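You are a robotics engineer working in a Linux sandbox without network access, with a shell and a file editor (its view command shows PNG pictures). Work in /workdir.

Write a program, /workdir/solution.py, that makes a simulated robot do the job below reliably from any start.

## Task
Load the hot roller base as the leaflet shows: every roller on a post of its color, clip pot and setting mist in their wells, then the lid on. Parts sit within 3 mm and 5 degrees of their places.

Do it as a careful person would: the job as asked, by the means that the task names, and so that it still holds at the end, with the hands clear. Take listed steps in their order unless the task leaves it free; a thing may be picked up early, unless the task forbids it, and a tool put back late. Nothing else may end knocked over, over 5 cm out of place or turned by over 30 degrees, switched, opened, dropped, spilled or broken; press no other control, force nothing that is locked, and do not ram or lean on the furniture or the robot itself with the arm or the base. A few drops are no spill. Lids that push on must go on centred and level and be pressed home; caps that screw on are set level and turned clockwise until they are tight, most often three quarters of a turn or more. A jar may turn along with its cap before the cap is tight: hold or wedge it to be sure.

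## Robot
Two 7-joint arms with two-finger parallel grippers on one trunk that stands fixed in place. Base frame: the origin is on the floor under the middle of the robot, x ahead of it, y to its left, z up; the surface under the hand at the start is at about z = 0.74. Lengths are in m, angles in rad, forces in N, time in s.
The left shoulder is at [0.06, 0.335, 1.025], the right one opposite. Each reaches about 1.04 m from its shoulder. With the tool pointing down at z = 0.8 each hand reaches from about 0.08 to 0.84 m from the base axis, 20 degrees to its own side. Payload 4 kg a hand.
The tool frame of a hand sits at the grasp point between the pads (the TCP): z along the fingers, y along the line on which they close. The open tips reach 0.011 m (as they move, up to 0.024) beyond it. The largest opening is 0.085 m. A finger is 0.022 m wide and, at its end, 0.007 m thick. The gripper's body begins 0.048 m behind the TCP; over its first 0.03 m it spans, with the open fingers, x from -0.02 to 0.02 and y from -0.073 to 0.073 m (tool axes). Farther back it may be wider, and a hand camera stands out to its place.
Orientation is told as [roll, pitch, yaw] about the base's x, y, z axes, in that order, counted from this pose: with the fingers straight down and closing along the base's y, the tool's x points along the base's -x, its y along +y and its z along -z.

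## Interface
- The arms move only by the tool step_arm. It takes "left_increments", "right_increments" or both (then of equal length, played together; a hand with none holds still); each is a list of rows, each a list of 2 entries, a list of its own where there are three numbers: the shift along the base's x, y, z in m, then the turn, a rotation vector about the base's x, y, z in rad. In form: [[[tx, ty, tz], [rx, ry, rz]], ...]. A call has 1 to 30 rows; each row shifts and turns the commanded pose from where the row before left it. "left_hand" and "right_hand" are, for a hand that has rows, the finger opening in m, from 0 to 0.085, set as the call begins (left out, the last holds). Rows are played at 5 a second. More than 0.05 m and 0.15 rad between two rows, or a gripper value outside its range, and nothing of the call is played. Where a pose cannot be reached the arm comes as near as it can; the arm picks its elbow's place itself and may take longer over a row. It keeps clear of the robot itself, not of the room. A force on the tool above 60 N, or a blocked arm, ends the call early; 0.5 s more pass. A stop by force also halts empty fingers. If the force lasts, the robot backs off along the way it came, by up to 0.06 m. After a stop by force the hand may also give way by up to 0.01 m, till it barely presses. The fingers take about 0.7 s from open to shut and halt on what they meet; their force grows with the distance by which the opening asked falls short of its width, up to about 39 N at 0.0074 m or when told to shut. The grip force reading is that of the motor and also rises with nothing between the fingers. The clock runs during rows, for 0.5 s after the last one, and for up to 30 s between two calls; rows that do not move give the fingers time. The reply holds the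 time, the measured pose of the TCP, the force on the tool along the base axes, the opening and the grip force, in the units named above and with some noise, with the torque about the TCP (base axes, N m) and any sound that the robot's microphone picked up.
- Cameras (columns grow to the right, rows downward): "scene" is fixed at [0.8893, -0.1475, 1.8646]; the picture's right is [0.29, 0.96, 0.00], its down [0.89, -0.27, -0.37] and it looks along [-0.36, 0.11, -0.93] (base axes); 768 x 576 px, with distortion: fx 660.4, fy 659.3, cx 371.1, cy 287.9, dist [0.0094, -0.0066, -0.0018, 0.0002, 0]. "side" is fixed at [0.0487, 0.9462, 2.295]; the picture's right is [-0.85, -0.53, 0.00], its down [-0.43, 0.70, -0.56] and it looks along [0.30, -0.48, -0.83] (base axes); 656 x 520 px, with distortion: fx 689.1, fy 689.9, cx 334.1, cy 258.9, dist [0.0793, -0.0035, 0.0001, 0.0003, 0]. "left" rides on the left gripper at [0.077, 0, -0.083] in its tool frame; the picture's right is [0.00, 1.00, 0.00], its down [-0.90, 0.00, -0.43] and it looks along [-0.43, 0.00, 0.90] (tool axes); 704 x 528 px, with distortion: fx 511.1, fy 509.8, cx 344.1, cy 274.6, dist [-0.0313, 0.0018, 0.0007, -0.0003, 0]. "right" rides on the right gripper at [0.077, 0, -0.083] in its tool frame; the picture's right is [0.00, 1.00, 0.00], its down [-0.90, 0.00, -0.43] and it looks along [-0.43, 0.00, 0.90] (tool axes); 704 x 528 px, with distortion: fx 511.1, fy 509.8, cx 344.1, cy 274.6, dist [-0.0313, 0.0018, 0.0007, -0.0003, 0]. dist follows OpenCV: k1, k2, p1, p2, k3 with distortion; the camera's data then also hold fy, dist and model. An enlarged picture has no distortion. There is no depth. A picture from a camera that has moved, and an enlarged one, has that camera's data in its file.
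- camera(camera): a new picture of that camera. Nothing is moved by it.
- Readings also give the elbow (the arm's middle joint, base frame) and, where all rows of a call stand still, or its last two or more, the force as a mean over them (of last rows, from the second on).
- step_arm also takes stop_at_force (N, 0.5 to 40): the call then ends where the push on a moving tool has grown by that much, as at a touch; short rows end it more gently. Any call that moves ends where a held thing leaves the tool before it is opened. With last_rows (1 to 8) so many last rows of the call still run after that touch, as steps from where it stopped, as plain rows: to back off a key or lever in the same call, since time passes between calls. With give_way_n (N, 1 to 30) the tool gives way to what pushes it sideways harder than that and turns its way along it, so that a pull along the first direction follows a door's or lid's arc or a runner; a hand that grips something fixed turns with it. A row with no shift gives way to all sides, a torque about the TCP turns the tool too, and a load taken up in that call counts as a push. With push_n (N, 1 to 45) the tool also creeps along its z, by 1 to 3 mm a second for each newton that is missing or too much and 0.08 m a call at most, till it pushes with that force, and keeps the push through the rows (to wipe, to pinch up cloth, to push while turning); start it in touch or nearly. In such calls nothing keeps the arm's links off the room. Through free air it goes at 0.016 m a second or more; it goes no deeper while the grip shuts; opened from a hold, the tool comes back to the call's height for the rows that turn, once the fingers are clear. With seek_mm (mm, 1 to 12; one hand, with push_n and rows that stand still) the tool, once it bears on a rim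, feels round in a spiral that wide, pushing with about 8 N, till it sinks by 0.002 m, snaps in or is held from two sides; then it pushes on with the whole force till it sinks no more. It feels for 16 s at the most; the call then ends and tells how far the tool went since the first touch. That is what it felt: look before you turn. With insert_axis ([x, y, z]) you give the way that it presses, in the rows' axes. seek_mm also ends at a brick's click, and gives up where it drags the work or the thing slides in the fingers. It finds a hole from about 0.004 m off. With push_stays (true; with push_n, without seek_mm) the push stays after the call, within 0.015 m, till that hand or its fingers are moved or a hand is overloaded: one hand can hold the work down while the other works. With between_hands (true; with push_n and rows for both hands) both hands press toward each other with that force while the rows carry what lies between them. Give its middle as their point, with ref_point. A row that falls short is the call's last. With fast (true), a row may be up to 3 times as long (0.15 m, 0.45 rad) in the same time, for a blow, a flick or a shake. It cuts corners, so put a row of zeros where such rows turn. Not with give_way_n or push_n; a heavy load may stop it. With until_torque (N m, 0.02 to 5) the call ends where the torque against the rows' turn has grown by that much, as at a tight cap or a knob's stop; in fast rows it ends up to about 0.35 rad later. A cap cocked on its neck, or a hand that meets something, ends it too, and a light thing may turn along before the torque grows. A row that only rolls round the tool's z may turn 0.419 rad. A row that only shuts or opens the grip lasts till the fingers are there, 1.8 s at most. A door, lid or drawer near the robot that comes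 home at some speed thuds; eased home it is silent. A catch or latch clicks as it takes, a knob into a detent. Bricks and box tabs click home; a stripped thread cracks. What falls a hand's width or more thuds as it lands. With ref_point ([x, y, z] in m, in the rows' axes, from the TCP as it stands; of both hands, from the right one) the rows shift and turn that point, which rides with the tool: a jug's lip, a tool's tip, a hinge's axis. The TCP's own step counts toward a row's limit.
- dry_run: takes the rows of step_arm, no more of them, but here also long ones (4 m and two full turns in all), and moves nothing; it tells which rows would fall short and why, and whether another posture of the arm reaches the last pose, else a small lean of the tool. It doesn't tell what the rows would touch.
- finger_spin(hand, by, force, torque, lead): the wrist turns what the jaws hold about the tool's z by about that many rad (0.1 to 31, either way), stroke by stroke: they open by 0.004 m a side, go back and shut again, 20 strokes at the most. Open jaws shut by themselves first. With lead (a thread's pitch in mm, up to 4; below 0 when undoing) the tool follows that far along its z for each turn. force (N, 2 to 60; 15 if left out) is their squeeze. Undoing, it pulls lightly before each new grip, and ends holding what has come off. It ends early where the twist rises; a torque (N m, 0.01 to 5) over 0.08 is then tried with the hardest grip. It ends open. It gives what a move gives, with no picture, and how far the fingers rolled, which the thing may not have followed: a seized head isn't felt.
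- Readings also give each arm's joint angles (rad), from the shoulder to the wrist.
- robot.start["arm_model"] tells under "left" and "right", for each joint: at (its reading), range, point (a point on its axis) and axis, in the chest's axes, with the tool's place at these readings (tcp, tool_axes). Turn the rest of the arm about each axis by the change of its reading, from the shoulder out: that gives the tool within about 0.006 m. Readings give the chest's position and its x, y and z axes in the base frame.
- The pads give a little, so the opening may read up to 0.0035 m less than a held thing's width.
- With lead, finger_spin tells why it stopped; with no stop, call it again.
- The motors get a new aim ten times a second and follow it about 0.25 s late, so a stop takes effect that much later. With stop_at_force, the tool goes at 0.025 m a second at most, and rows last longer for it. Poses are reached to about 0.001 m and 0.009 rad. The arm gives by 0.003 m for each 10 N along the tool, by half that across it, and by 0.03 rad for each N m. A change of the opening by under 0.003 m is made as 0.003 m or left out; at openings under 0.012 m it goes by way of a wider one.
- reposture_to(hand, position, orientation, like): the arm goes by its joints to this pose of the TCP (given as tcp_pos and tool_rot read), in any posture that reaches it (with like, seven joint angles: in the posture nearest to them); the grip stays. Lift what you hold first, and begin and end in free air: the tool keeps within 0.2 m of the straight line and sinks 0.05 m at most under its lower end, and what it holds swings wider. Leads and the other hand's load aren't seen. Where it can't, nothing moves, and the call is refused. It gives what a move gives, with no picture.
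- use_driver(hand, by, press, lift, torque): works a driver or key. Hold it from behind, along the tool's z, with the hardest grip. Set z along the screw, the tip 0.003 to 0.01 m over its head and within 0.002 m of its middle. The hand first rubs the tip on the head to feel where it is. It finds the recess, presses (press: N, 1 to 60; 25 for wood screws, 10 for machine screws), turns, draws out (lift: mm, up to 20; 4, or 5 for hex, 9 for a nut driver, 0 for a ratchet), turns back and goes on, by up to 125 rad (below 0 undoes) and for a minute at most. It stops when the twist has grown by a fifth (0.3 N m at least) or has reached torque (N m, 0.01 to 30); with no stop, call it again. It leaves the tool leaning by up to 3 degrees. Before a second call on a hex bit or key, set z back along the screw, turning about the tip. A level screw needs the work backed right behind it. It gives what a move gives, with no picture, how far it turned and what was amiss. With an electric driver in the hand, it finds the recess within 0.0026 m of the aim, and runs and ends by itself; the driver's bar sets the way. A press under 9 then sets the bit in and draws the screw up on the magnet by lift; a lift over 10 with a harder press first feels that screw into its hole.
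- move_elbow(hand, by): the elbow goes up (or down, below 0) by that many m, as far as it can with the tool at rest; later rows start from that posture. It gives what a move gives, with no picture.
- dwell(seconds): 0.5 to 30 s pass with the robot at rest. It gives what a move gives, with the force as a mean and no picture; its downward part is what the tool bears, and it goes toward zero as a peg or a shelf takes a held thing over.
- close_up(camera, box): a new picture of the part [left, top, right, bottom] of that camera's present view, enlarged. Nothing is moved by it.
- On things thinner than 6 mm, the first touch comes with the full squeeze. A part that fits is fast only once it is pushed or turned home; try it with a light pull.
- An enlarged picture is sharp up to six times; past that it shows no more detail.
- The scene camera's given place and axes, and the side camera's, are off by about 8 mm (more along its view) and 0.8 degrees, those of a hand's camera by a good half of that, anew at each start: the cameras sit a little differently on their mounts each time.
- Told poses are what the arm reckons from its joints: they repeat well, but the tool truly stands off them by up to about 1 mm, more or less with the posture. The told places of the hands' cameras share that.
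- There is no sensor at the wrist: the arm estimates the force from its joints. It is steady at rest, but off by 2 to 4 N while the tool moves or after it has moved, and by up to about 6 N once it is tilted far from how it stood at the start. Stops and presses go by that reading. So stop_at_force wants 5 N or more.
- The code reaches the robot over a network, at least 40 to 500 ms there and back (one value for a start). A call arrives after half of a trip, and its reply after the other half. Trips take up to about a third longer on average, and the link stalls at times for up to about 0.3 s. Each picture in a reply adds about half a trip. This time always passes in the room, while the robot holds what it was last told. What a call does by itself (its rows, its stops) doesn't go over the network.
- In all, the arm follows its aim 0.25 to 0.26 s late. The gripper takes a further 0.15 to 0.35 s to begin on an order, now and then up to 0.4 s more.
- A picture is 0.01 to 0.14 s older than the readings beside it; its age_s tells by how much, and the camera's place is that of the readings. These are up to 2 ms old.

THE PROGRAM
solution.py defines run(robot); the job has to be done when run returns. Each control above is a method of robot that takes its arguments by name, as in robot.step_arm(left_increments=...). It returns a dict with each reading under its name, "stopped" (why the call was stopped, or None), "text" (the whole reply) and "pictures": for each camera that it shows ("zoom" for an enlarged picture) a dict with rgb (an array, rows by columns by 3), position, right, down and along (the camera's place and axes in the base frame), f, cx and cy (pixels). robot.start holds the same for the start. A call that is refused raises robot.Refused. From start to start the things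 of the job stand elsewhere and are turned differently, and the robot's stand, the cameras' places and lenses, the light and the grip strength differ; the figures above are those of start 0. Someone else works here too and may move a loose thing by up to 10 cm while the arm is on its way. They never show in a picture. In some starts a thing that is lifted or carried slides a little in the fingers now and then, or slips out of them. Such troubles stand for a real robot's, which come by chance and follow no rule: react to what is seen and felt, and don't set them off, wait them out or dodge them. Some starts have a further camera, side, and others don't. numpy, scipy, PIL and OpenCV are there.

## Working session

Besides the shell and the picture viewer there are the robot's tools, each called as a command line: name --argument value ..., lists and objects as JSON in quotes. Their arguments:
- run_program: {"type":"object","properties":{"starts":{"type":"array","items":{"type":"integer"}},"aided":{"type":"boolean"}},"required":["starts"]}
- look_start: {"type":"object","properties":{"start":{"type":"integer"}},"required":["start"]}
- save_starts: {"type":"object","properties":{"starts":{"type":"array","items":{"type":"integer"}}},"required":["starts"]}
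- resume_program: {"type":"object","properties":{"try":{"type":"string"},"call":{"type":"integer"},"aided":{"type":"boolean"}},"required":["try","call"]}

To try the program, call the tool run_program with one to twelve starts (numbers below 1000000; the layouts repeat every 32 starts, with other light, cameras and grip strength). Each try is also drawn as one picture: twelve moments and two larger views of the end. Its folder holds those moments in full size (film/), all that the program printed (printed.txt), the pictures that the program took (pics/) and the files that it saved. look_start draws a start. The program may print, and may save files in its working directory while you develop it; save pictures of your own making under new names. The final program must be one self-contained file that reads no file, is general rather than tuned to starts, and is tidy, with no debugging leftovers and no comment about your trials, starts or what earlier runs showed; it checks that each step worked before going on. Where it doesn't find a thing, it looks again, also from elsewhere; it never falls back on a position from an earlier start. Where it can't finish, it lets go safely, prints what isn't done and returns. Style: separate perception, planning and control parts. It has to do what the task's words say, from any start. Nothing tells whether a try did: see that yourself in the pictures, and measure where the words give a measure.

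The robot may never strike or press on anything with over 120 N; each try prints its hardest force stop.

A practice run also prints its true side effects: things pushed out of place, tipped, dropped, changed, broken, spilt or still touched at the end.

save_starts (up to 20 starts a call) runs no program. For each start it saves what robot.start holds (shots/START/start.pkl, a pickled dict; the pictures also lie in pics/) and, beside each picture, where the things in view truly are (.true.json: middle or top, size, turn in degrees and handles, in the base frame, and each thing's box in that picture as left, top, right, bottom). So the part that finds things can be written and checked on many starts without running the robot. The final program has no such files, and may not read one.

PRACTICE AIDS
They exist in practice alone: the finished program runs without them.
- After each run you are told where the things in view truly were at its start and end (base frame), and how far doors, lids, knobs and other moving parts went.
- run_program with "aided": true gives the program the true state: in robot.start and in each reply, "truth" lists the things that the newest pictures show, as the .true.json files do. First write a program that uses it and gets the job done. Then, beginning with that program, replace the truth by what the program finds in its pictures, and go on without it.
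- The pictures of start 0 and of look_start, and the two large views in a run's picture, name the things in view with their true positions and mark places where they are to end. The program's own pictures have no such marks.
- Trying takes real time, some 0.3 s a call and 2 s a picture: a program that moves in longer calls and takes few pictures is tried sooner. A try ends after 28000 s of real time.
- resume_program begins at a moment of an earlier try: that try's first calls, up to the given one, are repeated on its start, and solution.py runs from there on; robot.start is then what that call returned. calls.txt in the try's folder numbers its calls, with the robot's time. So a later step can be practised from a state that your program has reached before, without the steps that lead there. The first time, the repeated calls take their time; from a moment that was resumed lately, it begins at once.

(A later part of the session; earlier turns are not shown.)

View /tmp/ends.png

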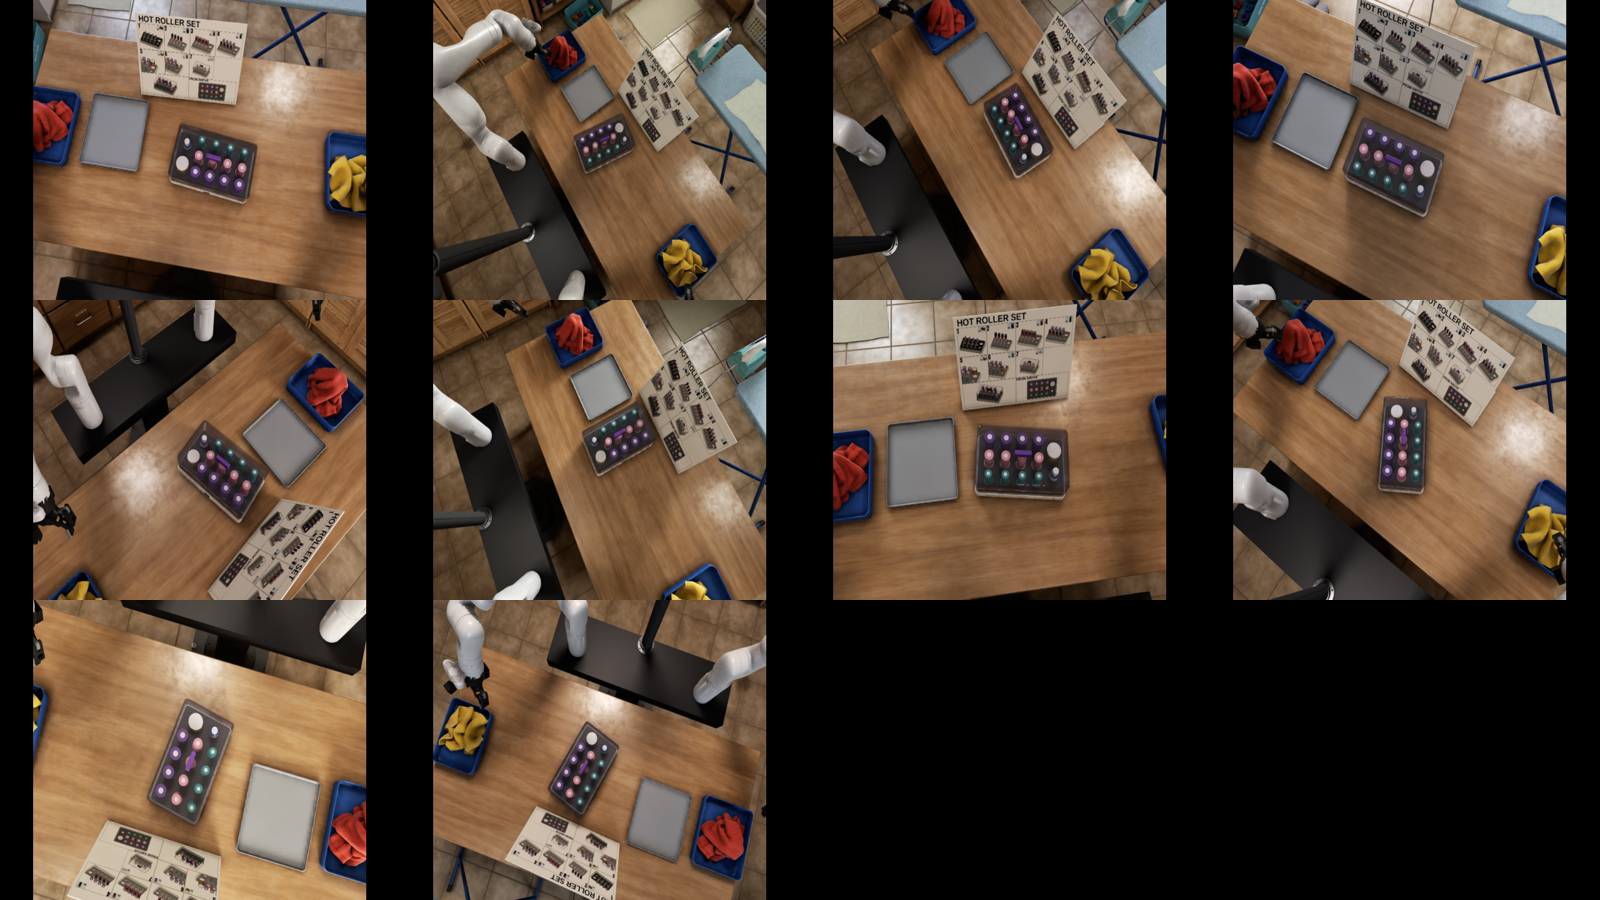

